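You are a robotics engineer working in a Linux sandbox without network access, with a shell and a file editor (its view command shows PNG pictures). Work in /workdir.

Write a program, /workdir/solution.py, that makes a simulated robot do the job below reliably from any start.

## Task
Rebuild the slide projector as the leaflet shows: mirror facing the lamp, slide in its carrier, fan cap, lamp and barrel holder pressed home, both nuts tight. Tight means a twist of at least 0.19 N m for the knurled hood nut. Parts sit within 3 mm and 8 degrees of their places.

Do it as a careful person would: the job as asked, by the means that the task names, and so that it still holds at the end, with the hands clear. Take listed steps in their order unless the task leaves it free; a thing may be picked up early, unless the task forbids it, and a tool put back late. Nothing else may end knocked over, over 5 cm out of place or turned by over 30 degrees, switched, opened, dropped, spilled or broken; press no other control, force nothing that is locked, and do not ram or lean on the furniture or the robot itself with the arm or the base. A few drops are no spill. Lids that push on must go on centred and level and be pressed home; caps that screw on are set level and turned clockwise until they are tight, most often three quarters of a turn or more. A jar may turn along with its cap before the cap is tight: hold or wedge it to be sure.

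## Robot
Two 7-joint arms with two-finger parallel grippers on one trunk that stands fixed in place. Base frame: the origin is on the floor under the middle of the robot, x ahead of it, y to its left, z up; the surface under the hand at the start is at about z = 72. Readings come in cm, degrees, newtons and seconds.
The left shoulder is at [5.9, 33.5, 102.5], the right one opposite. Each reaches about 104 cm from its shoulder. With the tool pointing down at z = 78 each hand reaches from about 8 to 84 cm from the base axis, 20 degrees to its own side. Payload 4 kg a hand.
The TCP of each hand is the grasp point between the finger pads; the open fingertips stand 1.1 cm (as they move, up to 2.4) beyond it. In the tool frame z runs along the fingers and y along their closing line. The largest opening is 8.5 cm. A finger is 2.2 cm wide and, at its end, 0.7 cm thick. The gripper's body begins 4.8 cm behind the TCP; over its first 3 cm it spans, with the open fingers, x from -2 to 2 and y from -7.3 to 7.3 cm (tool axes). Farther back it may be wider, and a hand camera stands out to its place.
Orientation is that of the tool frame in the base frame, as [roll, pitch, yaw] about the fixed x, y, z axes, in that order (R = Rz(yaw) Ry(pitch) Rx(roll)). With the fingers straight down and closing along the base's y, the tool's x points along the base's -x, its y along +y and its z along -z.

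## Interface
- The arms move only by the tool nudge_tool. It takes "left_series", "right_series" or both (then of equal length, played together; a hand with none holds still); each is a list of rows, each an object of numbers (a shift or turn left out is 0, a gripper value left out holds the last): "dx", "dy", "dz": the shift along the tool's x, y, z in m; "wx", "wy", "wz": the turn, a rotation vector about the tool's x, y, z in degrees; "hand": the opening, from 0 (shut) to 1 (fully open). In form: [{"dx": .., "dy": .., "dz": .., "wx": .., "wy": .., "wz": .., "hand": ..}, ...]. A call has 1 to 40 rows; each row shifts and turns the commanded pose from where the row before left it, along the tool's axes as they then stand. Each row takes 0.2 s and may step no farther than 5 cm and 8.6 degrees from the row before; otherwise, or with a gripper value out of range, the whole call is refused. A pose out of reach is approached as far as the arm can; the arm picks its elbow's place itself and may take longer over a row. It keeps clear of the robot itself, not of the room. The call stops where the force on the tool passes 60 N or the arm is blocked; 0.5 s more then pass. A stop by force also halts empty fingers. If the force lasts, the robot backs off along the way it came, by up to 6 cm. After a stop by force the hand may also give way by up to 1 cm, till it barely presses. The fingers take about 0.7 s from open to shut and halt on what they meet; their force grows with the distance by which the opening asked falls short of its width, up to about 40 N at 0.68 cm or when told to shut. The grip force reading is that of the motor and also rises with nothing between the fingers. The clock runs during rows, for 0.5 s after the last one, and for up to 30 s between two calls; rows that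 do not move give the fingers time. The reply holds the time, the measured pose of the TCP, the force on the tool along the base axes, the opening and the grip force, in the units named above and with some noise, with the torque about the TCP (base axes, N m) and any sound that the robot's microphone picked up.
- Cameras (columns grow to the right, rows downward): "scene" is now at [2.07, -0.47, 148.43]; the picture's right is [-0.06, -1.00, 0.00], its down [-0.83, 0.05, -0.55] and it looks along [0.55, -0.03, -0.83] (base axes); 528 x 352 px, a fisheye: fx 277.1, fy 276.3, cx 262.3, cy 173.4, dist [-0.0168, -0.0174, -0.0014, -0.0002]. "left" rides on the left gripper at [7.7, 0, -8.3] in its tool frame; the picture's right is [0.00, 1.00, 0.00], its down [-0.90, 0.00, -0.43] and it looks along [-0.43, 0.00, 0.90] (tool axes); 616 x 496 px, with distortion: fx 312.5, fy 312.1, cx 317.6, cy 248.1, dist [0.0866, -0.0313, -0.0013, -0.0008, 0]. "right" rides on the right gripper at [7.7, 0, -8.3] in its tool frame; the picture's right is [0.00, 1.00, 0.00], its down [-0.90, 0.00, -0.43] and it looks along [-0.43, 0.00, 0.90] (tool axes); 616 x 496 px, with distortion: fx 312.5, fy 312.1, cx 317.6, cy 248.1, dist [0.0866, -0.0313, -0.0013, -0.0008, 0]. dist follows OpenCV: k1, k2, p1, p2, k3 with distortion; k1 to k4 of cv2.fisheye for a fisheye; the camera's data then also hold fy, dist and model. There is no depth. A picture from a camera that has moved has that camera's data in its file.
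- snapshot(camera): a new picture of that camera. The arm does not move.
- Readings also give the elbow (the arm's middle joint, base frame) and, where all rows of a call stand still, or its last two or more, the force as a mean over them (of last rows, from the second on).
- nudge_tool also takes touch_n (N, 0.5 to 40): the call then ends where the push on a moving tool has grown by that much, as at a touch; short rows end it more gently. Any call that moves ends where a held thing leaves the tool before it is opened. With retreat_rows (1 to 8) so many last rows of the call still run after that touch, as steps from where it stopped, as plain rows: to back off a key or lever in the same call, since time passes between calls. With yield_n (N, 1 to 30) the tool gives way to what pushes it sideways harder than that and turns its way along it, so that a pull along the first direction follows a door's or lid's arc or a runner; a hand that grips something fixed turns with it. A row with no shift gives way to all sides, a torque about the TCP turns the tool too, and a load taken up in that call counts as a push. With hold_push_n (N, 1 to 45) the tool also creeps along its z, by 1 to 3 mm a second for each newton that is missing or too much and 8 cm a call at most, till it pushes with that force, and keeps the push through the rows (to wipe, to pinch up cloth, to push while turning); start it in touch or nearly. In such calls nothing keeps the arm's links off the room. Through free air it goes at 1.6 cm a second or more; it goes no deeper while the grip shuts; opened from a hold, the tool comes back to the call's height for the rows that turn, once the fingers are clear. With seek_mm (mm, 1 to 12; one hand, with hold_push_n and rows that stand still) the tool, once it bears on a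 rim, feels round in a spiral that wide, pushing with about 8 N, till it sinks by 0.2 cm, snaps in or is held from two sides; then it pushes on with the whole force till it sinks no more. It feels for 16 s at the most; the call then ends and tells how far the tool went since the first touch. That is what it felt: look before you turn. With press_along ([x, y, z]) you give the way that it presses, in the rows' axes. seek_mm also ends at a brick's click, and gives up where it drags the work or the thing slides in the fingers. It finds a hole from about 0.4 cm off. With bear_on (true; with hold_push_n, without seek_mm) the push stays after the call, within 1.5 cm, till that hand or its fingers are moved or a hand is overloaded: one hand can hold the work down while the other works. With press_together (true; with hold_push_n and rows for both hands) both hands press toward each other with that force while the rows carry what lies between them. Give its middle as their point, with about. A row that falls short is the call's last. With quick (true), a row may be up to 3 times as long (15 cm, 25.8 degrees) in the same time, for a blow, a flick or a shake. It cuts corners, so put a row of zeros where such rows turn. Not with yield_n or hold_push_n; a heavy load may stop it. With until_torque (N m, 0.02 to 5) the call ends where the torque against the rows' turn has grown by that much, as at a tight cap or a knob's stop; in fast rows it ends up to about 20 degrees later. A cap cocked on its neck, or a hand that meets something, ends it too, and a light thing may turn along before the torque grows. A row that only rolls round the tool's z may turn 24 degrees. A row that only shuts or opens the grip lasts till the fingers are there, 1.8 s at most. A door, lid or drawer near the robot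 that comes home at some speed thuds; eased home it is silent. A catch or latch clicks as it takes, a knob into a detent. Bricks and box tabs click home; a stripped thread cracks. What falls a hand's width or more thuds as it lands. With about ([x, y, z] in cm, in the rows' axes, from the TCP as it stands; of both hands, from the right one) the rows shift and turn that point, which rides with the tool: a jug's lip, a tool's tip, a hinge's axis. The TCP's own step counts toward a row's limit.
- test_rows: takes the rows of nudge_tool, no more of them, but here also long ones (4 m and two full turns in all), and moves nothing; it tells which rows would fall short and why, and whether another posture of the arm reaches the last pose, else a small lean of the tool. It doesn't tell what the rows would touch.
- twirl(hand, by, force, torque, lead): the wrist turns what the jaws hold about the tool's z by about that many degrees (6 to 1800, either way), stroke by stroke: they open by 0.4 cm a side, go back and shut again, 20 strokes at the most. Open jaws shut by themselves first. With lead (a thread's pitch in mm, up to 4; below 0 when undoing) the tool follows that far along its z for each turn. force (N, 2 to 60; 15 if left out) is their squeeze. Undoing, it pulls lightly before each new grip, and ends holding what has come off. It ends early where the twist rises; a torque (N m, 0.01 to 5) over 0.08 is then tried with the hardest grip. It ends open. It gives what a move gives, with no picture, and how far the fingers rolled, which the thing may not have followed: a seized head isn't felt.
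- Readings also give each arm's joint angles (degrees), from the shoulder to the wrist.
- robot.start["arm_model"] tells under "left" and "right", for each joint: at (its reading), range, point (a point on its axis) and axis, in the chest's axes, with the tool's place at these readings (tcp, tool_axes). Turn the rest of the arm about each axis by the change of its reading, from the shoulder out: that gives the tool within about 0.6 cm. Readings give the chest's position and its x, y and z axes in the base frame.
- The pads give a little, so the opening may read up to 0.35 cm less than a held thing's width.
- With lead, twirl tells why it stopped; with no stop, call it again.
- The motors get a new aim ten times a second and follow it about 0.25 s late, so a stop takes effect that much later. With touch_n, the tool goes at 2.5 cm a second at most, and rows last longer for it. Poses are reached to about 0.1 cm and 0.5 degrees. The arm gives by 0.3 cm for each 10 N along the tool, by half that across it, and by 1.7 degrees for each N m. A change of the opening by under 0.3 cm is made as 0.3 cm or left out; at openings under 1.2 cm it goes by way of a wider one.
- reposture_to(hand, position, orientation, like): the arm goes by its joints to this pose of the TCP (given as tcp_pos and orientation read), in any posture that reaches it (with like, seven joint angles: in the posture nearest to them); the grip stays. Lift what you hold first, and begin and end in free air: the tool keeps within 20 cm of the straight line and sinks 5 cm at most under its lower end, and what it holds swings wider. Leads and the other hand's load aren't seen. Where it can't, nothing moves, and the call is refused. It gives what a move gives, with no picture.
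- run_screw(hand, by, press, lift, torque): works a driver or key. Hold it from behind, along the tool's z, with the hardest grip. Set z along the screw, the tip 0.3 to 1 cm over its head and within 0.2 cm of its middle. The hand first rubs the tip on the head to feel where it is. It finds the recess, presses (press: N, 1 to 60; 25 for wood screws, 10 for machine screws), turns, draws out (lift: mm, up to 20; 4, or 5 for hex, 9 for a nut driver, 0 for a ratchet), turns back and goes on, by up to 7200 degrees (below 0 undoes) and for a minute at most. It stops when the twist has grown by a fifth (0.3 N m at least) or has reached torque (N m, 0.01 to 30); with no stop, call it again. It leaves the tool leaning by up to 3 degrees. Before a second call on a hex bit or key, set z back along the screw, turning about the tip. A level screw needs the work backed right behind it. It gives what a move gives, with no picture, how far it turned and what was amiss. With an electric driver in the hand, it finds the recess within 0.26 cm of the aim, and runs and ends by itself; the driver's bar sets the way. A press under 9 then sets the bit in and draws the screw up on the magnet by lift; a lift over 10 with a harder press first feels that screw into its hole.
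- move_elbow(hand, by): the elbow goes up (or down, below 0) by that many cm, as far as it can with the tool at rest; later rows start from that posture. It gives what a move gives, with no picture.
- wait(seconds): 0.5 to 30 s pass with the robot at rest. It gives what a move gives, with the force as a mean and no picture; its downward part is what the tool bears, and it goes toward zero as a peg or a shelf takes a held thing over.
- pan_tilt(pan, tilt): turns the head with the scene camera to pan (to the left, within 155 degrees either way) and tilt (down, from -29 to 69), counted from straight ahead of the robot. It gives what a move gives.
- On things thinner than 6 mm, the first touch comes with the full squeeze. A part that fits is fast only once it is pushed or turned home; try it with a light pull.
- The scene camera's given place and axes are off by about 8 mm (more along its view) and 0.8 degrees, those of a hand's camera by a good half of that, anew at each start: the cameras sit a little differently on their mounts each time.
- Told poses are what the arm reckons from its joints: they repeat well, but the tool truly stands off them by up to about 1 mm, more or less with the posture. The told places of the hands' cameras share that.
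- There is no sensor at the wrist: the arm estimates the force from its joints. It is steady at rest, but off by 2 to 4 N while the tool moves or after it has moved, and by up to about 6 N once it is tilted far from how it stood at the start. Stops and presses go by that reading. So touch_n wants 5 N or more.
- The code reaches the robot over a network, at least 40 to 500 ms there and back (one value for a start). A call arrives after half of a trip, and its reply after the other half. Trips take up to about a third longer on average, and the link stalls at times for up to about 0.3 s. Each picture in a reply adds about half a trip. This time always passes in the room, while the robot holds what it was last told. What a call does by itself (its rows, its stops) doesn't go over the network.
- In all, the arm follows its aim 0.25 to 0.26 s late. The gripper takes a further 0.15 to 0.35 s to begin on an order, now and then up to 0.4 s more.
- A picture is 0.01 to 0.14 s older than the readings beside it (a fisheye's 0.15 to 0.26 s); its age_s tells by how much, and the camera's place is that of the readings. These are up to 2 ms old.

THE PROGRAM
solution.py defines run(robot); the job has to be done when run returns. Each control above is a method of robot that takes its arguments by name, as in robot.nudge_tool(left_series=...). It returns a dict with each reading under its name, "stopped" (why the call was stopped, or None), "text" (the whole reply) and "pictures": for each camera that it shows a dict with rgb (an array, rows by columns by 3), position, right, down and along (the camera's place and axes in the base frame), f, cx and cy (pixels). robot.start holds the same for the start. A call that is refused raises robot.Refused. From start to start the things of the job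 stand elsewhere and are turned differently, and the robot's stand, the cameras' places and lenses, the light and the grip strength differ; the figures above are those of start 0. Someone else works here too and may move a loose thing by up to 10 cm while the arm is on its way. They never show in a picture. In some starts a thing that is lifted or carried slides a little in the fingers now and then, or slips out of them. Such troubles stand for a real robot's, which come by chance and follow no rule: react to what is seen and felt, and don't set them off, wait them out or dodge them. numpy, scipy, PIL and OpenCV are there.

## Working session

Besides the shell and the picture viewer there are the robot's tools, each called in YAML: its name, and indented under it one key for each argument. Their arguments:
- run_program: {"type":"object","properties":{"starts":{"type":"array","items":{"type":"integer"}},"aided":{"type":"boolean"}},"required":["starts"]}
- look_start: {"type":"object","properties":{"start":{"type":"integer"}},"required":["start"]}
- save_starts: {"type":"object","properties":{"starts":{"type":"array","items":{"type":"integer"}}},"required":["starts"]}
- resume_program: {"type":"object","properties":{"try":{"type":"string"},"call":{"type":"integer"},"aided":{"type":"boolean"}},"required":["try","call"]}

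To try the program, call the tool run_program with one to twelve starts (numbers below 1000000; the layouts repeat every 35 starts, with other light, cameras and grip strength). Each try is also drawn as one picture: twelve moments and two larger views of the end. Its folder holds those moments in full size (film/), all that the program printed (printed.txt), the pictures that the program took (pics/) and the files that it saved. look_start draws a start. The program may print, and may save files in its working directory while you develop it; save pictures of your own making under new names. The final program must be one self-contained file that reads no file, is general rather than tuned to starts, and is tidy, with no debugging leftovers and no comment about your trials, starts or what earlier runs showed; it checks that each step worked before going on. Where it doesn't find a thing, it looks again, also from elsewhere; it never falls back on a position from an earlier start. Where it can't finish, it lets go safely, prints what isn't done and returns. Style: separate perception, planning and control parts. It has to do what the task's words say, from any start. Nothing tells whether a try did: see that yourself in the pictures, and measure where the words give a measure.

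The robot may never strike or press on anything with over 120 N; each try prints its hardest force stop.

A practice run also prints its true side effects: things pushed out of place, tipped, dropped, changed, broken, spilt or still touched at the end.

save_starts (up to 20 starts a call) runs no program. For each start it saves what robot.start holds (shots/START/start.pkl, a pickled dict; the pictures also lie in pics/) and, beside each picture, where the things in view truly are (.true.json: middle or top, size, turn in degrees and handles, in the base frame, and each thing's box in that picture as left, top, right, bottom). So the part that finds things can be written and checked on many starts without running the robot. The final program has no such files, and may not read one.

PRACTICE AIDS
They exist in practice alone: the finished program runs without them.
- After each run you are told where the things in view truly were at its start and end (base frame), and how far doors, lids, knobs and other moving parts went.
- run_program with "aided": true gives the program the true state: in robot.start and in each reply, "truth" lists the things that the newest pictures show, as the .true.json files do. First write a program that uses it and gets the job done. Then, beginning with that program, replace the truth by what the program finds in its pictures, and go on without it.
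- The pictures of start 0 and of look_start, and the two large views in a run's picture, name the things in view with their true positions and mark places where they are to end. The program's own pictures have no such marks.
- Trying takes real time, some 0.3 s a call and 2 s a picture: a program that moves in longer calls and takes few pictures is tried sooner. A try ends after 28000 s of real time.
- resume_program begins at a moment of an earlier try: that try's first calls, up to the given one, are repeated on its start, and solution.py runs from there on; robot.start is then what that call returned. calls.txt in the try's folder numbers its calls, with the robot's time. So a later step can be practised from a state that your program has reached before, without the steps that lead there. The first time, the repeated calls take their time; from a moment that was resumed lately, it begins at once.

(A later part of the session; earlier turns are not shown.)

```bash
cd /workdir; cat src/40_search.py src/45_world.py src/50_kinematics.py
```

```text
# ======================================================================================
# Perception: the search for things
# ======================================================================================

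CELL = 0.5
BENCH_GRID = np.dstack(np.meshgrid(np.arange(20, 106, CELL), np.arange(-72, 72, CELL), indexing="ij"))


def relief(world, without):
    """The height of the table or of the known things on it, over the bench grid."""
    heights = np.full(BENCH_GRID.shape[:2], world.level, np.float32)
    for thing in world.known(without):
        points = apply(thing.pose, thing.kind.shape.cloud)
        cells = np.clip(np.round((points[:, :2] - BENCH_GRID[0, 0]) / CELL).astype(int), 0, np.subtract(heights.shape, 1))
        np.maximum.at(heights, tuple(cells.T), points[:, 2])
    return cv2.morphologyEx(heights, cv2.MORPH_CLOSE, np.ones((3, 3)))


def likely_places(thing, views, world, count):
    """The points on the relief over which the views show a patch of the thing's colour."""
    kind = thing.kind
    extent = np.ptp(np.vstack([s.points for s in kind.shape.solids if s.colour == kind.mark]), axis=0)
    ground = np.dstack([BENCH_GRID, relief(world, [thing])])
    total, weight = np.zeros((2, *ground.shape[:2]), np.float32)
    for view in views:
        window = Window(view, world, [thing], view.eye + view.pose[:3, 2], 1.0, 170)
        pixels = window.project(ground + Z * min(0.6 * extent.min(), 0.6 * extent[2])) + window.half
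        seen = sample(np.float32(window.visible), pixels) * (abs(pixels - window.half).max(-1) < window.half)
        total += seen * sample(np.maximum(window.evidence(kind.mark), 0), pixels)
        weight += seen
    width = 0.35 * np.sort(extent)[1] / CELL
    inner, outer = (cv2.GaussianBlur(total, (0, 0), w) / (cv2.GaussianBlur(weight, (0, 0), w) + 0.5) for w in (width, 2.5 * width))
    patches = inner - 1.3 * outer
    peaks = (patches == cv2.dilate(patches, np.ones((2 * int(2 * width) + 3,) * 2))) & (patches > max(0.005, 0.25 * patches.max()))
    peaks &= ground[..., 2] < relief(world, [thing, *world.loose()]) + 0.3
    return ground[peaks][np.argsort(-patches[peaks])[:count]]


def best_views(views, point, count):
    """The views that show the point largest, those in which the fingers hide it last."""
    def rank(view):
        around = point + 1.5 * np.vstack([np.eye(3)[:2], -np.eye(3)[:2], Z])
        return view.in_sight(around, [view.fingers]).mean() / np.linalg.norm(view.eye - point)
    ranks = [rank(view) for view in views]
    return [views[k] for k in np.argsort(ranks)[::-1][:count] if ranks[k] > 0]


def upright(down):
    """The least turn that makes this direction point down."""
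    axis = np.cross(down, -Z)
    return turn(unit(axis) if np.linalg.norm(axis) > 1e-6 else X, angle_between(down, -Z))


def resting_turns(kind):
    step = np.clip(60 / kind.shape.radius, 4, 15)
    return [turn(Z, yaw) @ upright(down) for down in kind.downs
            for yaw in np.arange(0, 360 / (kind.folds if abs(down[2]) > 0.999 else 1), step)]


def grain(shape):
    """The size of a pixel, in cm, that is fine enough for judging this shape by its colours."""
    return min(shape.radius / 16, 0.2 + shape.radius / 50)


def windows_on(thing, middle, views, world, margin):
    size = grain(thing.kind.shape)
    half = int(1.2 * (thing.kind.shape.radius + margin) / size)
    return [Window(view, world, [thing], middle, half * size / np.linalg.norm(view.eye - middle), half) for view in views]


def slide_stencils(thing, place, turns, views, world):
    """For each turn the resting pose near a place whose colours suit the views best; the best first."""
    shape = thing.kind.shape
    margin, half = min(0.6 * shape.radius + 0.8, 7), int(1.2 * shape.radius / grain(shape))
    middle = place + Z * shape.half_size.min()
    windows = windows_on(thing, middle, views, world, margin)
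    across = np.arange(-margin, margin, grain(shape))
    shifts = np.array(list(product(across, across, np.arange(-1.2, 1.21, 0.4)))).reshape(-1, 7, 3)
    pixels = [window.project(middle + shifts) + window.half - half for window in windows]
    worth = {colour: np.clip(np.mean(shape.skin[2] == colour), 0.01, 1) ** -0.5 for colour in shape.colours}
    found = []
    for rotation in turns:
        pose = pose_of(middle, rotation[:3, :3]) @ shift(*-shape.middle)
        rise = Z * (place[2] - apply(pose, shape.corners)[:, 2].min())
        score = 0
        for window, at in zip(windows, pixels):
            matches = sum(worth[colour] * cv2.matchTemplate(window.evidence(colour), stencil, cv2.TM_CCORR)
                          for colour, stencil in window.stencils(shape, pose, half).items())
            score = score + sample(matches, at + window.project(middle + rise))
        score = score * (1 - 0.12 * abs(shifts[..., 2]))
        found.append((score.max(), shift(*shifts.reshape(-1, 3)[score.argmax()] + rise) @ pose))
    return [pose for score, pose in sorted(found, key=lambda entry: -entry[0]) if score > 0]


def shortlist(poses, count):
    """The first few poses, and the first for each side that may be down."""
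    sides = [tuple(pose[2, :3].round(1) + 0.0) for pose in poses]
    return [pose for k, pose in enumerate(poses) if k < count or sides[k] not in sides[:k]]


def coarse_poses(thing, place, turns, views, world, count):
    """Slide the stencils twice, since their perspective is right only near where they start."""
    poses = slide_stencils(thing, place, turns, views, world)
    if poses:
        place = np.r_[apply(poses[0], thing.kind.shape.middle)[:2], place[2]]
        poses = slide_stencils(thing, place, shortlist(poses, 4 * count), views, world)
    return shortlist(poses, count)


def colour_agreement(thing, pose, views, world):
    """The mean evidence for the thing's colours where the pose puts them."""
    total = area = 0.0
    for window in windows_on(thing, apply(pose, thing.kind.shape.middle), views, world, 0):
        for colour, stencil in window.stencils(thing.kind.shape, pose).items():
            total, area = total + (stencil * window.evidence(colour)).sum(), area + (stencil * window.visible).sum()
    return total / (area + 10)


def footing(thing, pose, world):
    """Near 1 where the thing stands on the table or a fixture and reaches into nothing, else less."""
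    points = apply(pose, thing.kind.shape.cloud)
    gaps = {other: other.kind.shape.gap_to(apply(inverse(other.pose), points), 3) for other in world.known([thing])}
    afloat = min([points[:, 2].min() - world.level] + [gaps[other] for other in world.known([thing, *world.loose()])])
    return 1 / (1 + (max(abs(afloat), -min(gaps.values(), default=0)) / 0.9) ** 4)


def refine(thing, pose, views, world, spread=None):
    """Fit the edges from a rough pose, and weigh the colours and the footing there."""
    if not views:
        return Fit(pose, 0.0, 0.0)
    tilt = min(12, 40 / thing.kind.shape.radius ** 1.5)
    pixel = min(np.linalg.norm(view.eye - pose[:3, 3]) / view.focal[0] for view in views)
    reaches = np.geomspace(np.clip(0.6 / pixel, 6, 10), 2, 6)
    fit = fit_edges(thing.kind.shape, pose, views, spread or (1, 1, 0.5, tilt, tilt, 10), reaches, world.screens([thing]))
    fit.colours = colour_agreement(thing, fit.pose, views, world)
    if thing in world.loose():
        fit.footing = footing(thing, fit.pose, world)
    return fit


def best_of(fits):
    return max(fits, key=lambda fit: fit.merit, default=Fit(None, 0.0, 0.0))


def fit_near(thing, place, views, world):
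    """The best fit of the thing as it rests near a place."""
    views = best_views(views, place + Z, 3)
    poses = coarse_poses(thing, place, resting_turns(thing.kind), views, world, 5) if views else []
    return best_of(refine(thing, pose, views, world) for pose in poses)


def search(thing, views, world, refuted=()):
    """The best fit of the thing anywhere in the views but at the refuted places."""
    places = [place for place in likely_places(thing, views, world, 4 + len(refuted))
              if all(np.linalg.norm(place[:2] - other[:2]) > 2.5 for other in refuted)]
    fits = [fit_near(thing, place, views, world) for place in places[:4]]
    return best_of(fits)


def search_rack(plate, views, world):
    """The best fit of a plate in the free slots of the rack."""
    taken = [thing.pose[:3, 3] for thing in world.known([plate])]
    slots = [world.rack.pose @ slot for slot in RACK_SLOTS]
    slots = [slot for slot in slots if all(np.linalg.norm(slot[:3, 3] - other) > 1 for other in taken)]
    return best_of(refine(plate, slot, best_views(views, slot[:3, 3], 3), world, (0.2, 0.2, 0.1, 1, 2, 2)) for slot in slots)


def disc_contrast(thing, face, radii, view, world):
    """How much a disc on a face, whose z is its normal, stands out from its rim; None if that is hidden."""
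    circle = rotations(Z, np.arange(0, 360, 10)) @ X
    rings = apply(face, np.multiply.outer(radii, circle))
    seen = np.all([view.in_sight(ring, [view.fingers, *world.screens([thing])]) for ring in rings], 0)
    if seen.sum() < 6 or unit(view.eye - face[:3, 3]) @ face[:3, 2] < 0.25:
        return None
    disc, rim = np.log(sample(view.soft, view.project(rings[:, seen])) + 8)
    return np.median(abs(disc - rim).max(-1))


def is_reversed(part, views, world):
    """Whether the mirror's pane or the cap's hole is on the other side than its pose says."""
    if part.kind is MIRROR:
        faces, radii, usual = [turn(Y, 90 * side) @ shift(z=0.32) for side in (1, -1)], (1.6, 2.2), 0.2
    elif part.kind is CAP:
        faces, radii, usual = [turn(X, 180), shift(z=1.18)], (0.1, 0.55), 0.4
    else:
        return False
    votes = 0.0
    for (face, side), view in product(zip(faces, (1, -1)), views):
        contrast = disc_contrast(part, part.pose @ face, radii, view, world)
        votes += 0 if contrast is None else side * (contrast - usual)
    return votes < 0


def reverse(part, world):
    """Note that the part is the other way round; the plates in the rack all face the same way."""
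    middle = shift(*part.kind.shape.middle)
    flip = middle @ turn(X, 180) @ inverse(middle) if part.kind is CAP else turn(Z, 180)
    for thing in world.known():
        if thing is part or thing.carrier is part.carrier is world.rack:
            thing.pose = thing.pose @ flip


def settled(kind, pose):
    """The pose without the slight tilt by which it may differ from one of rest."""
    down = -pose[2, :3]
    rests = [np.r_[np.hypot(*d[:2]) * unit(down[:2]), d[2]] for d in kind.downs] if kind.rolls else [*np.eye(3), *-np.eye(3)]
    rest = min(rests, key=lambda d: angle_between(d, down))
    if angle_between(rest, down) > 3 + 6 / kind.shape.radius:
        return pose
    middle = shift(*apply(pose, kind.shape.middle))
    return middle @ upright(pose[:3, :3] @ rest) @ inverse(middle) @ pose


def fit_in_hand(part, hold, view, world):
    """The part's pose in the tool's frame; it may have slid between the pads, most likely downward, or swung."""
    shape, up = part.kind.shape, view.tool[2, :3] * (1, 0, 1)
    pinch, middle = shift(z=fingertip(view.gap) - 0.8), apply(hold, shape.middle)
    swing = np.r_[np.cross(np.radians(Y), middle - pinch[:3, 3]), Y]

    def fit_from(drop, pitch):
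        start = shift(*-drop * up) @ pinch @ turn(Y, pitch) @ inverse(pinch) @ hold
        ways = np.vstack([np.diag((0.3, 0.04, 0.3, 0.3, 0.2, 0.3)), 4 * np.sign(pitch) * swing])
        fit = fit_edges(shape, start, [view.from_tool()], ways, (8, 6, 4, 3, 2, 2))
        fit.colours = colour_agreement(part, view.tool @ fit.pose, [view], world)
        return fit.merit - 0.08 * apart(hold, fit.pose)[0] - 0.12 * (pitch != 0), fit

    fits = [fit_from(drop, 0) for drop in (0, 0.35, 0.7)]
    if max(fit.support for _, fit in fits) < 0.55:
        fits += [fit_from(drop, pitch) for drop, pitch in product((-0.5, 0, 0.5, 1.1), (0, -7, 7, -16, 16))]
    _, fit = max(fits, key=lambda entry: entry[0])

    # One view tells distance poorly: a part that only looks a little nearer or farther has not moved.
    sight, move = unit(middle - view.camera.mount[:3, 3]), apply(fit.pose, shape.middle) - middle
    farther = move @ sight
    if abs(np.cross(move, sight)[1]) < 0.12 and abs(farther) < 0.5:
        fit.pose = shift(*-farther * sight) @ fit.pose
    return fit


def turn_to_pins(lamp, views, world):
    """The lamp's pose, turned about its axis to where the views show its pins."""
    scores = []
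    for angle in range(0, 180, 2):
        pose, score = lamp.pose @ turn(Z, angle), 0.0
        screens = [(LAMP_BODY, pose, 0.02), *world.screens([lamp])]
        for view in views:
            fit = fit_edges(LAMP_PINS, pose, [view], (0.03, 0.03, 0.03, 0.01, 0.01, 0.01), (2,), screens)
            score += fit.support * fit.seen / (fit.seen + 15)
        scores.append(score)
    return lamp.pose @ turn(Z, 2 * gaussian_filter1d(scores, 1.5, mode="wrap").argmax())


def find_leaflet(views, world):
    """The leaflet stands behind the base; it only matters as something to keep clear of."""
    pose = world.base.pose @ shift(3, 32)
    near = best_views(views, apply(pose, (0, -10, 2)), 4)
    turns = [turn(Z, yaw) @ pose for yaw in range(-6, 7, 2)]
    pose = (coarse_poses(world.leaflet, pose[:3, 3], turns, near, world, 2) + [pose])[0]
    pose[2, 3] = world.level
    return fit_edges(LEAFLET.shape, pose, near, (2, 2, 0.01, 0.01, 0.01, 2), (12, 9, 6, 4)).pose


# ======================================================================================
# Perception: what is believed about the bench
# ======================================================================================

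@dataclass(eq=False)
class Thing:
    """One thing on the bench; it has no pose while it is unseen or in a hand."""
    kind: Kind
    pose: np.ndarray = None
    carrier: object = None      # the base or the rack, if it sits in one of them
    fast: bool = False          # it has been pressed home or screwed tight
    doubted: bool = False       # the latest look did not show it at its pose

    @property
    def middle(self):
        return apply(self.pose, self.kind.shape.middle)


class World:
    def __init__(self):
        self.level = 72.0
        self.bench, self.leaflet, self.base, self.board, self.rack = map(Thing, (BENCH, LEAFLET, BASE, BOARD, RACK))
        self.parts = [Thing(kind) for kind in (HOOD, *PLATES, WHEEL, CARRIER, HOLDER, LAMP, BARREL, CAP, NUT, NUT)]
        self.balked = []        # the tool's poses at setbacks; others are preferred from then on

    def known(self, without=()):
        return [thing for thing in (self.leaflet, self.base, self.board, self.rack, *self.parts)
                if thing.pose is not None and thing not in without]

    def loose(self):
        return [part for part in self.parts if part.carrier is None]

    def screens(self, without=()):
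        """The known things, as they hide others."""
        return [(thing.kind.shape, thing.pose, -0.03) for thing in self.known(without)]

    def move(self, thing, pose):
        """Note a thing's new pose, and that of the parts that sit in it."""
        for part in self.known():
            if part.carrier is thing:
                part.pose = pose @ inverse(thing.pose) @ part.pose
        thing.pose = pose


# ======================================================================================
# Planning: arm kinematics
# ======================================================================================

ARM_ROLLS = np.array([-25.0, 0, -50, 25, -75, -100])      # values of the third joint that are tried


def rotations(axis, degrees):
    """Rotation matrices about one axis for an array of angles."""
    cross = np.cross(np.eye(3), axis)
    angles = np.radians(degrees)[..., None, None]
    return np.eye(3) + np.sin(angles) * cross + (1 - np.cos(angles)) * (cross @ cross)


def wrapped(degrees):
    return (degrees + 180) % 360 - 180


class Kinematics:
    """An arm with a shoulder, an elbow and a ball wrist, built from the robot's own model."""

    def __init__(self, model, chest):
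        self.limits = np.array(model["range"], float)
        self.axes, self.points = unit(model["axis"]) @ chest[:3, :3].T, apply(chest, model["point"])
        self.tool = chest @ pose_of(model["tcp"], Rotation.from_matrix(np.transpose(model["tool_axes"])).as_matrix())
        links = self.links(-np.array([model["at"]], float))[0]
        self.axes = np.einsum("jab,jb->ja", links[:, :3, :3], self.axes)
        self.points = np.einsum("jab,jb->ja", links[:, :3, :3], self.points) + links[:, :3, 3]
        self.tool = links[6] @ self.tool
        self.wrist_in_tool = apply(inverse(self.tool), self.points[5])

    def links(self, joints):
        """How far the link after each joint has moved from where it is at zero angles."""
        links = np.tile(np.eye(4), joints.shape + (1, 1))
        for j in range(joints.shape[1]):
            links[:, j, :3, :3] = rotations(self.axes[j], joints[:, j])
            links[:, j, :3, 3] = self.points[j] - links[:, j, :3, :3] @ self.points[j]
            if j:
                links[:, j] = links[:, j - 1] @ links[:, j]
        return links

    def forward(self, joints):
        return self.links(np.atleast_2d(joints))[:, 6] @ self.tool

    def place_wrists(self, wrists, rolls):
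        """The first four joints that bring the wrist to these points, and the miss."""
        away = wrists - self.points[1]
        bend = 2 * np.degrees(np.arccos(np.clip(np.linalg.norm(away, axis=1) / 74, 0, 0.99)))
        slope = np.degrees(np.arctan2(np.hypot(away[:, 0], away[:, 1]), away[:, 2]))
        heading = np.degrees(np.arctan2(away[:, 1], away[:, 0])) * self.axes[0, 2]
        joints = np.c_[heading, slope - 0.43 * bend * np.cos(np.radians(rolls)), rolls, bend]
        for _ in range(9):
            links = self.links(joints)
            turns = links[:, :, :3, :3]
            reached = turns[:, 3] @ self.points[5] + links[:, 3, :3, 3]
            levers = reached[:, None] - np.einsum("njab,jb->nja", turns, self.points[:4]) - links[:, :, :3, 3]
            motion = np.radians(np.cross(np.einsum("njab,jb->nja", turns, self.axes[:4]), levers))[:, (0, 1, 3)]
            miss = wrists - reached
            step = np.linalg.solve(motion @ motion.transpose(0, 2, 1) + 1e-4 * np.eye(3), motion @ miss[..., None])
            joints[:, (0, 1, 3)] += np.clip(step[..., 0], -20, 20)
        return joints, np.linalg.norm(miss, axis=1)

    def solve(self, poses):
        """For each pose the handiest joint angles and their cost, infinite where out of reach."""
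        poses = np.repeat(np.reshape(poses, (-1, 4, 4)), len(ARM_ROLLS), 0)
        wrists = poses[:, :3, :3] @ self.wrist_in_tool + poses[:, :3, 3]
        arm, miss = self.place_wrists(wrists, np.resize(ARM_ROLLS, len(poses)))
        rest = self.links(arm)[:, 3, :3, :3].transpose(0, 2, 1) @ poses[:, :3, :3] @ self.tool[:3, :3].T
        basis = np.column_stack([np.cross(self.axes[5], self.axes[4]), self.axes[5], self.axes[4]])
        m = basis.T @ rest @ basis
        wrist = np.degrees([np.arctan2(m[:, 1, 2], m[:, 0, 2]), np.arccos(np.clip(m[:, 2, 2], -1, 1)),
                            np.arctan2(m[:, 2, 1], -m[:, 2, 0]) * np.sign(self.axes[6] @ self.axes[4])]).T
        joints = wrapped(np.c_[arm, wrist])
        margins = np.minimum(joints - self.limits[:, 0], self.limits[:, 1] - joints)
        margins[:, 5] = np.minimum(margins[:, 5], joints[:, 5] - 8)
        costs = (((joints[:, 2] - ARM_ROLLS[0]) / 60) ** 2 + (np.maximum(22 - margins, 0) ** 2).sum(1) / 150
                 + (joints[:, 4] / 110) ** 2 + (joints[:, 6] / 220) ** 2)
        costs[(miss > 0.05) | (margins.min(1) < 4) | (wrists[:, 0] < 20)] = np.inf
        costs, joints = costs.reshape(-1, len(ARM_ROLLS)), joints.reshape(-1, len(ARM_ROLLS), 7)
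        rows, best = np.arange(len(costs)), costs.argmin(1)
        return joints[rows, best], costs[rows, best]
```

```bash
cd /workdir; cat src/55_ways.py src/60_grasps.py src/70_arm.py
```

```text
# ======================================================================================
# Planning: clearances, ways and viewpoints
# ======================================================================================

SMALL_MOVE = 35         # joint travel up to which the tool goes in a straight line


class Obstacles:
    """The bench and the known things, less some, for judging clearances."""

    def __init__(self, world, without=()):
        self.level, self.bench, self.balked = world.level, world.bench.pose, world.balked
        clouds = [apply(thing.pose, thing.kind.shape.cloud) for thing in world.known(without)]
        if self.bench is not None:
            clouds.append(apply(self.bench, BENCH.shape.outline[0]))
        self.points = np.vstack(clouds + [np.zeros((1, 3))])

    def clearance(self, shape, pose, enough, floor_bonus=0.0):
        """The gap between a posed shape and all else, counted up to enough."""
        corners = apply(pose, shape.corners)
        least = min(enough, corners[:, 2].min() - self.level + floor_bonus)
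        if self.bench is not None:
            least = min(least, BENCH.shape.distance(apply(inverse(self.bench), corners)).min())
        near = self.points[self.points[:, 2] > corners[:, 2].min() - enough]
        return min(least, shape.gap_to(apply(inverse(pose), near), enough))


def between(start, end, shares):
    offset = offset_between(start, end)
    return [offset_by(start, offset * share) for share in shares]


def raised(pose, height):
    return shift(z=height) @ pose


def leg_clearance(kinematics, obstacles, body, start, end, enough):
    """The least clearance on the way between two (pose, joints) stops."""
    if abs(end[1] - start[1]).max() <= SMALL_MOVE:
        distance, angle = apart(start[0], end[0])
        poses = between(start[0], end[0], np.linspace(0, 1, 2 + int(distance / 1.5 + angle / 8)))
    else:
        poses = kinematics.forward(np.linspace(start[1], end[1], 2 + int(abs(end[1] - start[1]).max() / 3)))
    least = enough
    for pose in poses:
        least = min(least, obstacles.clearance(body, pose, enough))
        if least < 0:
            break
    return least


def plan_way(kinematics, obstacles, body, start, end):
    """The (pose, joints) stops that take the body to the end, over and round the obstacles."""
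    def aloft(stop, z, inward):
        back = unit((kinematics.points[1] - stop[0][:3, 3]) * (1, 1, 0)) * inward
        pose = shift(*back[:2], z - stop[0][2, 3]) @ stop[0]
        joints, costs = kinematics.solve(pose)
        if apart(pose, stop[0])[0] < 0.5:
            return []
        return [(pose, joints[0])] if np.isfinite(costs[0]) else [None]

    wanted = 2.5
    at_ends = [obstacles.clearance(body, stop[0], wanted) - 0.15 for stop in (start, end)]
    top = max(start[0][2, 3], end[0][2, 3])
    detours = sorted(product((0, 4, 8, 13, 19), (0, 6, 14), (0, 6, 14)), key=sum)
    best, best_spare = [end], -np.inf
    for detour in [None, *detours]:
        vias = [] if detour is None else aloft(start, top + detour[0], detour[1]) + aloft(end, top + detour[0], detour[2])
        if any(via is None for via in vias):
            continue
        stops, spare = [start, *vias, end], 0
        for a, b in zip(stops, stops[1:]):
            needed = wanted - 0.2
            if abs(b[1] - a[1]).max() <= SMALL_MOVE:
                needed = min(1.5, at_ends[0] if a is start else wanted, at_ends[1] if b is end else wanted)
            spare = min(spare, leg_clearance(kinematics, obstacles, body, a, b, wanted) - needed)
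            if spare <= best_spare:
                break
        if spare > best_spare:
            best, best_spare = stops[1:], spare
        if spare >= 0:
            break
    return best if best_spare > -1 else None


def viewing_pose(target, distance, heading, dip):
    """The tool's pose for a look at the target along a heading, dipping below level."""
    camera = turn(Z, heading) @ turn(Y, 90 + dip) @ turn(Z, 90) @ shift(z=-distance)
    return shift(*target) @ camera @ inverse(CAMERA_IN_TOOL)


def handiest(arm, poses, extra_costs, accept):
    """The accepted pose that is cheapest to reach and to stand at, or None."""
    joints, costs = arm.kinematics.solve(poses)
    costs = costs + extra_costs + abs(joints - arm.joints).max(1) / 120
    return next((poses[k] for k in costs.argsort() if np.isfinite(costs[k]) and accept(poses[k])), None)


def plan_look(arm, world, thing, earlier, distance):
    """A pose for a clear, close look at the thing from another side than the earlier views.

    A plate is looked at from both faces and the lamp from both flanks.
    """
    obstacles, screens = Obstacles(world), world.screens([thing])
    points = apply(thing.pose, thing.kind.shape.cloud[::len(thing.kind.shape.cloud) // 24])
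    side = unit(np.cross(thing.pose[:3, 2], Z)) if thing.kind is LAMP else thing.pose[:3, 0]
    poses, costs = [], []
    for heading, dip, farther in product(range(0, 360, 30), (55, 70, 85, 105), (0, 6)):
        poses.append(viewing_pose(thing.middle, distance + farther, heading, dip))
        eye = apply(poses[-1], CAMERA_IN_TOOL[:3, 3])
        novelty = min([40] + [angle_between(eye - thing.middle, view.eye - thing.middle) for view in earlier])
        costs.append(((40 - novelty) / 12) ** 2 + ((dip - 65) / 30) ** 2 + farther / 6 + 6 * hidden(eye, points, screens).mean())
        if thing.kind in (*PLATES, LAMP):
            facings = [unit(point - thing.middle) @ side for point in (eye, *[view.eye for view in earlier])]
            costs[-1] += 15 * max(0.45 - (-np.sign(facings[-1]) * facings[0] if earlier else abs(facings[0])), 0)
    return handiest(arm, np.array(poses), np.array(costs), lambda pose: obstacles.clearance(gripper(FULL_GAP), pose, 2.5) >= 2.5)


# ======================================================================================
# Planning: grasps and transfers
# ======================================================================================

# Where on the pad a part may be taken: sideways, behind the tip, and the cost of that.
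PAD_SPOTS = ((0, 1.1, 0.0), (0, 0.55, 0.4), (0.62, 0.48, 0.9), (-0.62, 0.48, 0.9), *[(x, 0.3, MAKESHIFT) for x in (0, 0.62, -0.62)])
PICK_PLAY, RELEASE_PLAY, TIGHT_PLAY = 1.2, 0.7, 0.5     # how much wider than the part the fingers open
HOVER = 6.0             # the height from which a part is approached
HANDY = 11.0            # transfers that cost more are worth a regrasp


@dataclass
class Transfer:
    """One hand takes a part up and puts it down; hold is the part's pose in the tool's frame."""
    arm: object
    hold: np.ndarray
    width: float
    play: float
    start: np.ndarray
    goal: np.ndarray
    cost: float


@lru_cache(maxsize=None)
def grasps_of(kind):
    """Tool poses in the part's frame, with their widths and costs."""
    tools, widths, costs = [], [], []
    for pinch, flip in product(kind.pinches, (1,) if kind.folds % 2 == 0 else (1, -1)):
        y = flip * np.asarray(pinch.across)
        for z in rotations(y, np.arange(0, 360, 15)) @ (X if y[2] else -Z):
            for (rank, point), (x, depth, cost) in product(enumerate(pinch.points), PAD_SPOTS):
                tools.append(pose_of(point, np.column_stack([np.cross(y, z), y, z])) @ shift(-x, 0, depth - fingertip(pinch.width)))
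                end_on = unit(apply(tools[-1], CAMERA_IN_TOOL[:3, 3]) - kind.shape.middle)[2]
                widths.append(pinch.width)
                costs.append(pinch.cost + cost + 0.3 * rank + 10 * max(end_on - 0.82, 0))
    return np.array(tools), np.array(widths), np.array(costs)


def leaning_costs(tools, widths, level):
    """The cost of tilting the tool; it may neither point up nor dig its pads into the table."""
    lean = np.degrees(np.arccos(np.clip(-tools[..., 2, 2], -1, 1)))
    corners = (tools[..., 2, 3] + tools[..., 2, 2] * (fingertip(widths) - 0.48) - 0.62 * abs(tools[..., 2, 0])
               - abs(tools[..., 2, 1]) * (widths / 2 + 1) - 0.48)
    costs = lean / 30 + (lean / 60) ** 2 + (lean / 65) ** 6 + (tools[..., 2, 1] / 0.25) ** 2
    return np.where((lean < 76) & (corners > level + 0.05), costs, np.inf)


class Station:
    """The ways in which a hand can stand at a part that has a certain pose."""

    def __init__(self, arms, kind, pose, obstacles, play, coaxial=False, room=0.15):
        tools, self.widths, _ = grasps_of(kind)
        self.arms, self.obstacles, self.play, self.room = arms, obstacles, play, room
        self.poses = pose @ np.array(kind.alike)
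        self.tools = self.poses @ tools[:, None]
        self.costs = leaning_costs(self.tools, self.widths[:, None], obstacles.level)
        for balked in obstacles.balked:
            over_it = np.linalg.norm(self.tools[..., :2, 3] - balked[:2, 3], axis=-1) < 1.2
            self.costs += 4 * (over_it & ((self.tools[..., :3, :3] * balked[:3, :3]).sum((-2, -1)) > 2.85))
        if coaxial:
            self.costs[(tools[:, 2, 2] > -0.999) | tools[:, :2, 3].round(2).any(1)] = np.inf
        self.at_least = self.costs.min(1)       # for each grasp; it grows as more is worked out
        self.crowding, self.offers = lru_cache(maxsize=None)(self.crowding), lru_cache(maxsize=None)(self.offers)

    def tilt_from(self, other):
        """By how much the part has to be tilted to stand as at the other station."""
        return angle_between(self.poses[:, 2, :3], other.poses[0, 2, :3]).min()

    def crowding(self, grasp, member):
        """The cost of the least clearance as the hand comes down or goes up."""
        tool, width, least = self.tools[grasp, member], self.widths[grasp], 0.8
        for gap, height in ((width + self.play, 0), (width, 0), *product([width + self.play], (1.5, 3, 4.5, HOVER))):
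            least = self.obstacles.clearance(gripper(gap), raised(tool, height), least, floor_bonus=0.3)
            if least < self.room:
                return np.inf
        return 6 * (0.8 - least) ** 2 + 300 * max(0.15 - least, 0)

    def offer(self, arm, grasp):
        """The cost of the cheapest of the part's alike poses for this arm and grasp, and that pose."""
        members = np.flatnonzero(np.isfinite(self.costs[grasp]))
        tools = self.tools[grasp, members]
        joints, costs = arm.kinematics.solve(np.vstack([tools, raised(tools, HOVER + 2)]))
        smooth = np.ptp(joints.reshape(2, -1, 7), axis=0).max(1) < 45
        costs = np.where(smooth, self.costs[grasp, members] + costs.reshape(2, -1).max(0), np.inf)
        costs += (np.maximum(-arm.outward * tools[:, 1, 3], 0) / 20) ** 2 + 0.3 * arm.parked
        best = (np.inf, 0)
        for k in costs.argsort():
            if costs[k] < best[0]:
                best = min(best, (costs[k] + self.crowding(grasp, members[k]), members[k]))
        return best[0], self.poses[best[1]]

    def offers(self, grasp):
        offers = [self.offer(arm, grasp) for arm in self.arms]
        self.at_least[grasp] = min(cost for cost, _ in offers)
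        return offers


@lru_cache(maxsize=None)
def fits_hand(kind, grasp):
    """Whether the pads alone meet the part."""
    tools, widths, _ = grasps_of(kind)
    return gripper(widths[grasp] + 0.5).gap_to(apply(inverse(tools[grasp]), kind.shape.cloud), 0.2) > 0.12


def cheapest_transfer(kind, source, target, bound=MAKESHIFT):
    """The handiest way to take the part from one station to another, if one costs under the bound."""
    tools, widths, costs = grasps_of(kind)
    at_least = costs + source.at_least + target.at_least
    best = None
    for grasp in at_least.argsort():
        if at_least[grasp] + 0.3 > bound:
            break
        if not fits_hand(kind, grasp) or min(cost for cost, _ in source.offers(grasp)) == np.inf:
            continue
        for arm, (picking, start), (placing, goal) in zip(source.arms, source.offers(grasp), target.offers(grasp)):
            if costs[grasp] + picking + placing < bound:
                bound = costs[grasp] + picking + placing
                best = Transfer(arm, inverse(tools[grasp]), widths[grasp], source.play, start, goal, bound)
    return best


def free_places(world, without, count):
    """Roomy places on the table that are easy to reach."""
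    ground = np.dstack([BENCH_GRID, np.full(BENCH_GRID.shape[:2], world.level + 0.5)])
    on_kits = BENCH.shape.distance(apply(inverse(world.bench.pose), ground.reshape(-1, 3))).reshape(ground.shape[:2]) < 0.2
    free = (relief(world, without) < world.level + 0.1) & ~on_kits & (ground[..., 0] > 28)
    room = CELL * cv2.distanceTransform(np.uint8(free), cv2.DIST_L2, 5)
    appeal = np.minimum(room, 5 + room / 2) - 0.15 * np.linalg.norm(BENCH_GRID - (52, 0), axis=2) - 20 * (room < 5)
    places = []
    for _ in range(count):
        places.append(np.r_[BENCH_GRID.reshape(-1, 2)[appeal.argmax()], world.level])
        appeal[np.linalg.norm(BENCH_GRID - places[-1][:2], axis=2) < 18] = -np.inf
    return places


def lying_at(kind, rotation, place):
    """The pose of a part that rests, so turned, with its middle over a place."""
    pose = shift(*place) @ pose_of(rotation=rotation[:3, :3]) @ shift(*-kind.shape.middle)
    return raised(pose, place[2] - apply(pose, kind.shape.corners)[:, 2].min())


def resting_poses(part, world):
    """The poses in which the part can be left on a free piece of the table."""
    kind = part.kind
    return [lying_at(kind, turn(Z, yaw) @ upright(down), place)
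            for place, down in product(free_places(world, [part], 2), kind.downs + kind.tips)
            for yaw in ((0,) if kind.folds > 2 and abs(down[2]) > 0.999 else (0, 180, 90, 270, 45, 135, 225, 315))]


def plan_transfer(arms, world, part, goal, coaxial):
    """The transfer to the goal or, where that is awkward, to a pose on the table that is better to start from.

    Returns the transfer, or None, and whether it ends at the goal.
    """
    kind, obstacles = part.kind, Obstacles(world, [part])
    source = Station(arms, kind, part.pose, obstacles, PICK_PLAY)
    target = Station(arms, kind, goal, obstacles, RELEASE_PLAY, coaxial)
    direct = best = cheapest_transfer(kind, source, target)
    if direct and direct.cost <= HANDY:
        return direct, True
    bound = (direct.cost if direct else MAKESHIFT) - 3
    stopovers = [Station(arms, kind, rest, obstacles, PICK_PLAY) for rest in resting_poses(part, world)]
    for stopover in stopovers:
        second = cheapest_transfer(kind, stopover, target, min(bound, HANDY))
        first = second and cheapest_transfer(kind, source, stopover, min((bound - second.cost) / 0.5, MAKESHIFT))
        if first:
            best, bound = first, second.cost + 0.5 * first.cost - 0.5
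            if max(first.cost, second.cost) < HANDY:
                break
    if best is None:
        nearer = [stopover for stopover in stopovers if stopover.tilt_from(target) < source.tilt_from(target) + 10]
        nearer.sort(key=lambda stopover: round(stopover.tilt_from(target)))
        best = next(filter(None, (cheapest_transfer(kind, source, stopover) for stopover in nearer)), None)
    if best is None:
        cramped = Station(arms, kind, part.pose, obstacles, TIGHT_PLAY, room=-0.05)
        stopovers.sort(key=lambda stopover: round(stopover.tilt_from(cramped) / 30))
        best = next(filter(None, (cheapest_transfer(kind, cramped, stopover, 4 * MAKESHIFT) for stopover in stopovers)), None)
    return best, best is direct


def trial_offsets(kind, tool):
    """The small shifts and turns by which to aim anew when a part catches on a rim; the likeliest first."""
    steps = np.array([np.r_[0.13 * unit(np.cross(tool[:3, 1], Z)), 0, 0, 0], np.r_[0.13 * tool[:2, 1], 0, 0, 0, 0], np.r_[0, 0, 0, 5 * Z]])
    counts = np.array(list(product((0, 1, -1, 2, -2), (0, 1, -1), (0, 1, -1) if kind is LAMP else (0,))))
    return counts[np.argsort(counts ** 2 @ (1, 1.6, 1.3), kind="stable")[:15]] @ steps


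def plan_rest(arm, world):
    """A pose in which the part, as it is held, can be left on the table; failing that, one just over it."""
    kind, obstacles = arm.load.kind, Obstacles(world)
    rests = np.array([rest @ alike for rest in resting_poses(arm.load, world) for alike in kind.alike])
    tools, hand = rests @ inverse(arm.hold), gripper(arm.width + RELEASE_PLAY)
    tool = handiest(arm, tools, leaning_costs(tools, arm.width, world.level),
                    lambda pose: obstacles.clearance(hand, pose, 0.2, floor_bonus=0.3) >= 0.2)
    if tool is None:
        tool = pose_of(free_places(world, [], 1)[0], arm.pose[:3, :3])
        tool = raised(tool, world.level - apply(tool, arm.body.corners)[:, 2].min())
    return tool @ arm.hold


# ======================================================================================
# Control: one arm
# ======================================================================================

class Setback(Exception):
    """Something did not go as planned; the step can be tried afresh."""


class Arm:
    """Turns poses into the robot's calls and keeps the latest readings."""

    def __init__(self, robot, side):
        self.robot, self.side, self.reply = robot, side, robot.start
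        chest = pose_of(robot.start["chest position"], np.transpose(robot.start["chest axes"]))
        self.kinematics = Kinematics(robot.start["arm_model"][side], chest)
        self.outward = np.sign(self.kinematics.points[1, 1])
        self.camera = Camera()
        self.aim = self.pose        # the commanded pose, to which rows add
        self.parked = False
        self.load = None            # the thing in the fingers
        self.hold = None            # its pose in the tool's frame
        self.width = None           # its width between the pads

    def reading(self, name):
        return np.array(self.reply[f"{self.side}_{name}"], float)

    @property
    def pose(self):
        return pose_of(self.reading("tcp_pos"), Rotation.from_euler("xyz", self.reading("orientation"), degrees=True).as_matrix())

    @property
    def joints(self):
        return self.reading("joint angles")

    @property
    def gap(self):
        return float(self.reading("finger_gap"))

    @property
    def stopped(self):
        return self.reply.get("stopped")

    @property
    def holding(self):
        return self.load is not None and abs(self.gap - self.width + 0.1) < 0.5

    @property
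    def body(self):
        """The hand and what it holds, in the tool's frame."""
        hand = gripper(self.gap)
        return Shape(hand.solids + moved(self.hold, self.load.kind.shape.solids), 1.0) if self.load else hand

    def call(self, control, aim, **arguments):
        """Run a control; the robot drops its commanded pose where it did not get there."""
        try:
            self.reply = getattr(self.robot, control)(**arguments)
        except self.robot.Refused as refusal:
            raise Setback(f"the robot refused a move ({refusal})") from refusal
        arrived = aim is not None and not self.stopped and np.all(np.less(apart(aim, self.pose), (0.35, 1.2)))
        self.aim = aim if arrived else self.pose
        return arrived

    def rows(self, rows, aim, **options):
        return self.call("nudge_tool", aim, **{f"{self.side}_series": rows}, **options)

    def straight(self, pose, step=4.0, rest=0, gap=None, **options):
        """Go in a straight line, step cm a row, and rest for some rows; tells if it arrived."""
        distance, angle = apart(self.aim, pose)
        count = min(40 - rest, max(1, int(np.ceil(max(distance / step, angle / 7)))))
        poses = between(self.aim, pose, np.linspace(0, 1, count + 1))
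        rows = []
        for before, after in zip(poses, poses[1:]):
            local = inverse(before) @ after
            rows.append(dict(zip(("dx", "dy", "dz", "wx", "wy", "wz"), map(float, (*local[:3, 3] / 100, *rotation_vector(local))))))
        if gap is not None:
            rows[0]["hand"] = float(np.clip(gap / FULL_GAP, 0, 1))
        return self.rows(rows + [{}] * rest, pose, **options)

    def go(self, pose, joints):
        """Go to a pose in free air: by a straight line if it is near, else by the joints, at need in two halves."""
        near = abs(joints - self.joints).max() <= SMALL_MOVE
        if near and self.straight(pose):
            return True
        if near and self.stopped:
            return False
        orientation = Rotation.from_matrix(pose[:3, :3]).as_euler("xyz", degrees=True)
        try:
            return self.call("reposture_to", pose, hand=self.side, position=pose[:3, 3].tolist(),
                             orientation=orientation.tolist(), like=joints.tolist())
        except Setback:
            if near:
                return False
        halfway = (self.joints + joints) / 2
        return self.go(self.kinematics.forward(halfway)[0], halfway) and self.go(pose, joints)

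    def set_gap(self, gap):
        self.rows([{"hand": float(np.clip(gap / FULL_GAP, 0, 1))}], self.aim)

    def look(self):
        self.rows([{}], self.aim)
        return View(self.robot.snapshot(camera=self.side)["pictures"][self.side], self.camera, self.pose, self.gap)
```

```bash
cd /workdir; cat src/75_rig.py src/80_hands.py
```

```text
# ======================================================================================
# Control: moving about and looking
# ======================================================================================

FAINT, LIKELY, SURE = 0.15, 0.3, 0.4        # merits: worth a look if there is no better, worth a look, believed
SURVEY = [(40, 37, 80), (70, 37, 97), (70, 12, 97), (40, 12, 80)]       # x, y outward and dip of the views
SECOND_SURVEY = [(42, 5, 70), (66, 3, 85), (80, 12, 105), (78, 32, 100), (58, 42, 75), (42, 26, 90)]


class Rig:
    """Both arms, one at work and one parked, and what their cameras have found."""

    def __init__(self, robot):
        self.arms = [Arm(robot, "left"), Arm(robot, "right")]
        self.world = World()

    def use(self, arm):
        for other in self.arms:
            if other is not arm:
                self.park(other)
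        arm.parked = False
        return arm

    def park(self, arm):
        if not arm.parked:
            self.travel(arm, shift(36, arm.outward * 50, 102) @ turn(X, 180))
            arm.parked = True

    def arm_for(self, point):
        """The arm on that side; near the middle, the one that is at work."""
        return self.use(max(self.arms, key=lambda arm: arm.outward * point[1] - 14 * arm.parked))

    def travel(self, arm, pose):
        joints, costs = arm.kinematics.solve(pose)
        way = plan_way(arm.kinematics, Obstacles(self.world), arm.body, (arm.pose, arm.joints), (pose, joints[0]))
        if way is None or not np.isfinite(costs[0]):
            raise Setback("there is no clear way")
        for stop in way:
            if not arm.go(*stop) and (arm.stopped or apart(arm.pose, stop[0])[0] > 1):
                raise Setback(f"the {arm.side} arm stopped on its way")

    def survey(self, arm, stations):
        views = []
        self.use(arm)
        for x, y, dip in stations:
            try:
                self.travel(arm, viewing_pose((x, arm.outward * y, self.world.level), 38, 180, dip))
                views.append(arm.look())
            except Setback as setback:
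                print(f"One view is left out: {setback}.")
        return views

    def look_at(self, arm, thing, count, distance=None):
        """Close views of a thing from different sides."""
        views = []
        if arm.gap < FULL_GAP - 0.2:
            arm.set_gap(FULL_GAP)
        for _ in range(count):
            pose = plan_look(arm, self.world, thing, views, distance or 17 + 0.7 * thing.kind.shape.radius)
            if pose is None:
                raise Setback(f"there is no place to look at the {thing.kind.name} from")
            self.travel(arm, pose)
            views.append(arm.look())
        return views

    def get_bearings(self):
        """Look over the bench, calibrate both cameras on the base and find all the things; tells that it is done."""
        world, views = self.world, []
        for stations in (SURVEY, SECOND_SURVEY):
            for arm in self.arms:
                own = self.survey(arm, stations)
                learn_table_colour(own)
                find_pads(own)
                views += own
            fit = search(world.base, views, world)
            if fit.merit > SURE:
                break
        else:
            raise Setback("the projector base is not to be seen")
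        world.base.pose = world.bench.pose = fit.pose
        world.leaflet.pose = find_leaflet(views, world)
        self.spot(world.parts[0], views)
        for arm in self.arms[::-1]:
            world.base.pose = calibrate(self.look_at(self.use(arm), world.base, 3, 26), world.base.pose, (6, 4, 3, 2, 2))
        world.level = world.base.pose[2, 3]
        world.base.pose = world.bench.pose = settled(BASE, world.base.pose)
        for thing in (world.board, world.rack, *world.parts):
            self.spot(thing, views)
        return True

    def spot(self, thing, views, refuted=(), least=FAINT):
        """Search the views for a thing and note where it seems to be."""
        world = self.world
        thing.pose = thing.carrier = None
        if thing.kind in PLATES and world.rack.pose is not None:
            fit = search_rack(thing, views, world)
            if fit.merit > LIKELY or fit.confirms:
                thing.pose, thing.carrier = fit.pose, world.rack
                return
        fit = search(thing, views, world, refuted)
        thing.pose = fit.pose if fit.merit > least else None

    def locate(self, part):
        """Find a part and measure its pose from nearby."""
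        world, refuted, surveys = self.world, [], [SURVEY, SECOND_SURVEY]
        while len(refuted) < 5 and (part.pose is not None or surveys):
            if part.pose is None:
                stations = surveys.pop(0)
                self.spot(part, [view for arm in sorted(self.arms, key=lambda arm: arm.parked)
                                 for view in self.survey(arm, stations)], refuted)
                continue
            views = self.look_at(self.arm_for(part.middle), part, 2)
            fit = refine(part, part.pose, views, world)
            if part.carrier is None:
                foot = np.r_[part.middle[:2], apply(part.pose, part.kind.shape.corners)[:, 2].min()]
                fit = best_of([fit, fit_near(part, foot, views, world)])
            if fit.merit > SURE or part.carrier and fit.confirms:
                part.pose = settled(part.kind, fit.pose)
                if part.carrier is not world.base and is_reversed(part, views, world):
                    reverse(part, world)
                if part.carrier is None and part.kind is LAMP:
                    part.pose = turn_to_pins(part, views, world)
                return views
            refuted.append(part.middle)
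            if part.carrier and refine(part.carrier, part.carrier.pose, views, world).support < 0.35:
                self.relocate(part.carrier)
            else:
                self.spot(part, views, refuted[:-1], LIKELY)
        raise Setback(f"the {part.kind.name} is not to be found")

    def relocate(self, fixture):
        """Find the base or the rack, after it was moved, as one with the parts that sit in it."""
        seats = {part: inverse(fixture.pose) @ part.pose for part in self.world.known() if part.carrier is fixture}
        solids = [solid for part, seat in seats.items() for solid in moved(seat, part.kind.shape.solids)]
        whole = Thing(Kind(fixture.kind.name, Shape(fixture.kind.shape.solids + solids, 0.3), fixture.kind.mark), fixture.pose)
        pose, fixture.pose = fixture.pose, None
        for part in seats:
            part.pose = None
        try:
            self.locate(whole)
            pose, fixture.doubted = whole.pose, False
        finally:
            fixture.pose = pose
            for part, seat in seats.items():
                part.pose = pose @ seat


# ======================================================================================
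# Control: picking, seating, pressing and screwing
# ======================================================================================

TOUCH = 7                   # the force at which a descent ends
EASE = 14                   # the push that eases a part into its guides
SNAP, HOME = 25, 33         # the pushes that take a part home, in the fingers and then under the fingertips
TIGHT, SAFE = 0.28, 0.45    # the twists (N m) to which a nut is run down and then made sure of


def come_down(arm, pose, gently):
    """Sink to a pose, slowly for the last cm that are given; tells if nothing was in the way."""
    if arm.pose[2, 3] > pose[2, 3] + gently + 0.3:
        arm.straight(raised(pose, gently), step=1.5, touch_n=12)
        if arm.stopped:
            return False
    arm.straight(pose, step=0.25, touch_n=TOUCH)
    return not arm.stopped


def rise(arm, height):
    arm.straight(raised(arm.aim, height), step=1.5)


def push_down(arm, force):
    arm.rows([{}] * 12, None, hold_push_n=force, press_along=(-arm.pose[2, :3]).tolist())


def check_grip(arm):
    if not arm.holding:
        raise Setback(f"the {arm.load.kind.name} is not in the fingers")


def grasp(rig, part, transfer):
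    """Come down over the part, after a last look, and shut the fingers on it."""
    arm, world, tool_in_part = rig.use(transfer.arm), rig.world, inverse(transfer.hold)
    rig.travel(arm, raised(transfer.start @ tool_in_part, HOVER))
    fit = refine(part, transfer.start, [arm.look()], world, (0.3, 0.3, 0.08, 1, 1, 3))
    if fit.support < 0.4 or apart(fit.pose, transfer.start)[0] > 0.6:
        raise Setback(f"the {part.kind.name} is no longer where it was")
    tool = settled(part.kind, fit.pose) @ tool_in_part
    arm.set_gap(transfer.width + transfer.play)
    if not come_down(arm, tool, 1.2) and arm.pose[2, 3] > tool[2, 3] + 0.25:
        raise Setback(f"the fingers met something above the {part.kind.name}")
    arm.set_gap(0)
    arm.load, arm.hold, arm.width = part, transfer.hold, transfer.width
    part.pose = part.carrier = None
    check_grip(arm)


def lift(arm, world):
    rise(arm, headroom(arm, world, arm.aim))
    watch_load(arm, world)


def headroom(arm, world, tool):
    """How far above this pose the hand and its load are well clear of everything."""
    obstacles, body = Obstacles(world), arm.body
    return next((h for h in np.arange(4, 14, 0.5) if obstacles.clearance(body, raised(tool, h), 2.5) >= 2.5), 14)


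def watch_load(arm, world):
    """Look at the held part and note how it sits in the fingers now."""
    view = arm.look()
    check_grip(arm)
    fit = fit_in_hand(arm.load, arm.hold, view, world)
    if fit.support > 0.35:
        arm.hold = fit.pose
    return view


def sight_base(arm, world, views):
    """Fit the base in the views of the very arm that is about to work on it."""
    screens = world.screens([world.base])
    for view in views:
        view.load = [(arm.load.kind.shape, view.tool @ arm.hold, 0.05)]
    fit = fit_edges(BASE.shape, world.base.pose, views, (0.08, 0.08, 0.04, 0.03, 0.03, 0.15), (6, 4, 3, 2, 2), screens)
    if fit.support > 0.35:
        world.move(world.base, fit.pose)
    elif fit.seen > 300:
        world.base.doubted = True
        raise Setback("the base is no longer where it was")


def let_go(arm):
    part, arm.load = arm.load, None
    part.pose = arm.pose @ arm.hold
    arm.set_gap(max(arm.width + RELEASE_PLAY, arm.gap))
    rise(arm, HOVER)


def set_down(rig, arm, goal):
    """Put the held part on the table."""
    rig.travel(arm, raised(goal @ inverse(arm.hold), 4))
    watch_load(arm, rig.world)
    come_down(arm, raised(goal @ inverse(arm.hold), -0.3), 1.1)
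    let_go(arm)


def insert(rig, arm, goal, step):
    """Lower the held part into its seat; where it catches on a rim, lift it and aim a little to one side."""
    world, part = rig.world, arm.load
    seat = inverse(world.base.pose) @ goal

    def seated_tool(offset=np.zeros(6)):
        return offset_by(world.base.pose @ seat, offset) @ inverse(arm.hold)

    def is_in(tool):
        miss = arm.pose[:3, 3] - tool[:3, 3]
        return miss[2] < step.slack and np.linalg.norm(miss[:2]) < 0.4

    rig.travel(arm, raised(seated_tool(), max(headroom(arm, world, seated_tool()), step.depth + 4)))
    views = [watch_load(arm, world)]
    sight_base(arm, world, views)
    if not arm.straight(raised(seated_tool(), step.depth + 1.2), step=1.5, touch_n=12) and arm.stopped:
        raise Setback(f"the {part.kind.name} met something above its seat")
    sight_base(arm, world, views + [watch_load(arm, world)])
    offsets, trial = trial_offsets(part.kind, arm.pose), 0
    for _ in offsets:
        tool = seated_tool(offsets[trial])
        arm.straight(raised(tool, step.depth + 0.6))
        come_down(arm, raised(tool, -0.3), step.depth + 1)
        if step.finish is not None or not is_in(tool):
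            push_down(arm, EASE)
        if is_in(tool):
            if step.finish == "press":
                arm.straight(raised(arm.aim, tool[2, 3] - 0.4 - arm.aim[2, 3]), step=0.1, touch_n=SNAP)
            return
        rise(arm, tool[2, 3] + step.depth + 0.8 - arm.aim[2, 3])
        hold = arm.hold
        watch_load(arm, world)
        trial = 0 if apart(hold, arm.hold)[0] > 0.2 else trial + 1
    raise Setback(f"the {part.kind.name} does not go in")


def tighten(arm):
    """Run the held nut down and then turn it a little farther; tells whether it came tight."""
    for _ in range(4):
        arm.call("twirl", None, hand=arm.side, by=1080, force=15, torque=TIGHT, lead=1.0)
        if arm.stopped:
            break
    if not any(sign in (arm.stopped or "") for sign in ("twist", "too hard")):
        return False
    arm.call("twirl", None, hand=arm.side, by=60, force=15, torque=SAFE, lead=1.0)
    return True


def clear_hand(rig, arm):
    """After a setback, put a held part aside, or note where a lost one may lie, and lift the hand."""
    world, part = rig.world, arm.load
    world.balked.append(arm.pose)
    if part is not None and not arm.holding:
        pose = arm.pose @ arm.hold
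        part.pose, arm.load = lying_at(part.kind, pose, np.r_[apply(pose, part.kind.shape.middle)[:2], world.level]), None
        arm.set_gap(arm.width + RELEASE_PLAY)
    rise(arm, headroom(arm, world, arm.aim))
    if arm.load is not None:
        try:
            set_down(rig, arm, plan_rest(arm, world))
        except Setback:
            if arm.holding:
                come_down(arm, raised(arm.aim, world.level - apply(arm.aim, arm.body.corners)[:, 2].min()), 3)
            let_go(arm)


def press_home(rig, part, goal):
    """Press on the part's top with the shut fingertips; tells whether that top then is where it belongs."""
    arm, world = rig.arm_for(part.middle), rig.world
    top = apply(goal, (0, 0, part.kind.shape.corners[:, 2].max()))
    obstacles = Obstacles(world, [part])
    poses = np.array([shift(*top) @ turn(Z, yaw) @ turn(X, 180) @ shift(z=-fingertip(0)) for yaw in range(0, 360, 15)])
    tool = handiest(arm, poses, 0, lambda pose: obstacles.clearance(gripper(0), pose, 0.2) >= 0.2)
    if tool is None:
        raise Setback(f"there is no room to press on the {part.kind.name}")
    arm.set_gap(0)
    rig.travel(arm, raised(tool, 4))
    if not come_down(arm, raised(tool, -0.6), 1.8):
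        push_down(arm, HOME)
    proud = arm.pose[2, 3] - tool[2, 3]
    rise(arm, HOVER + 2)
    return abs(proud) < 0.22
```

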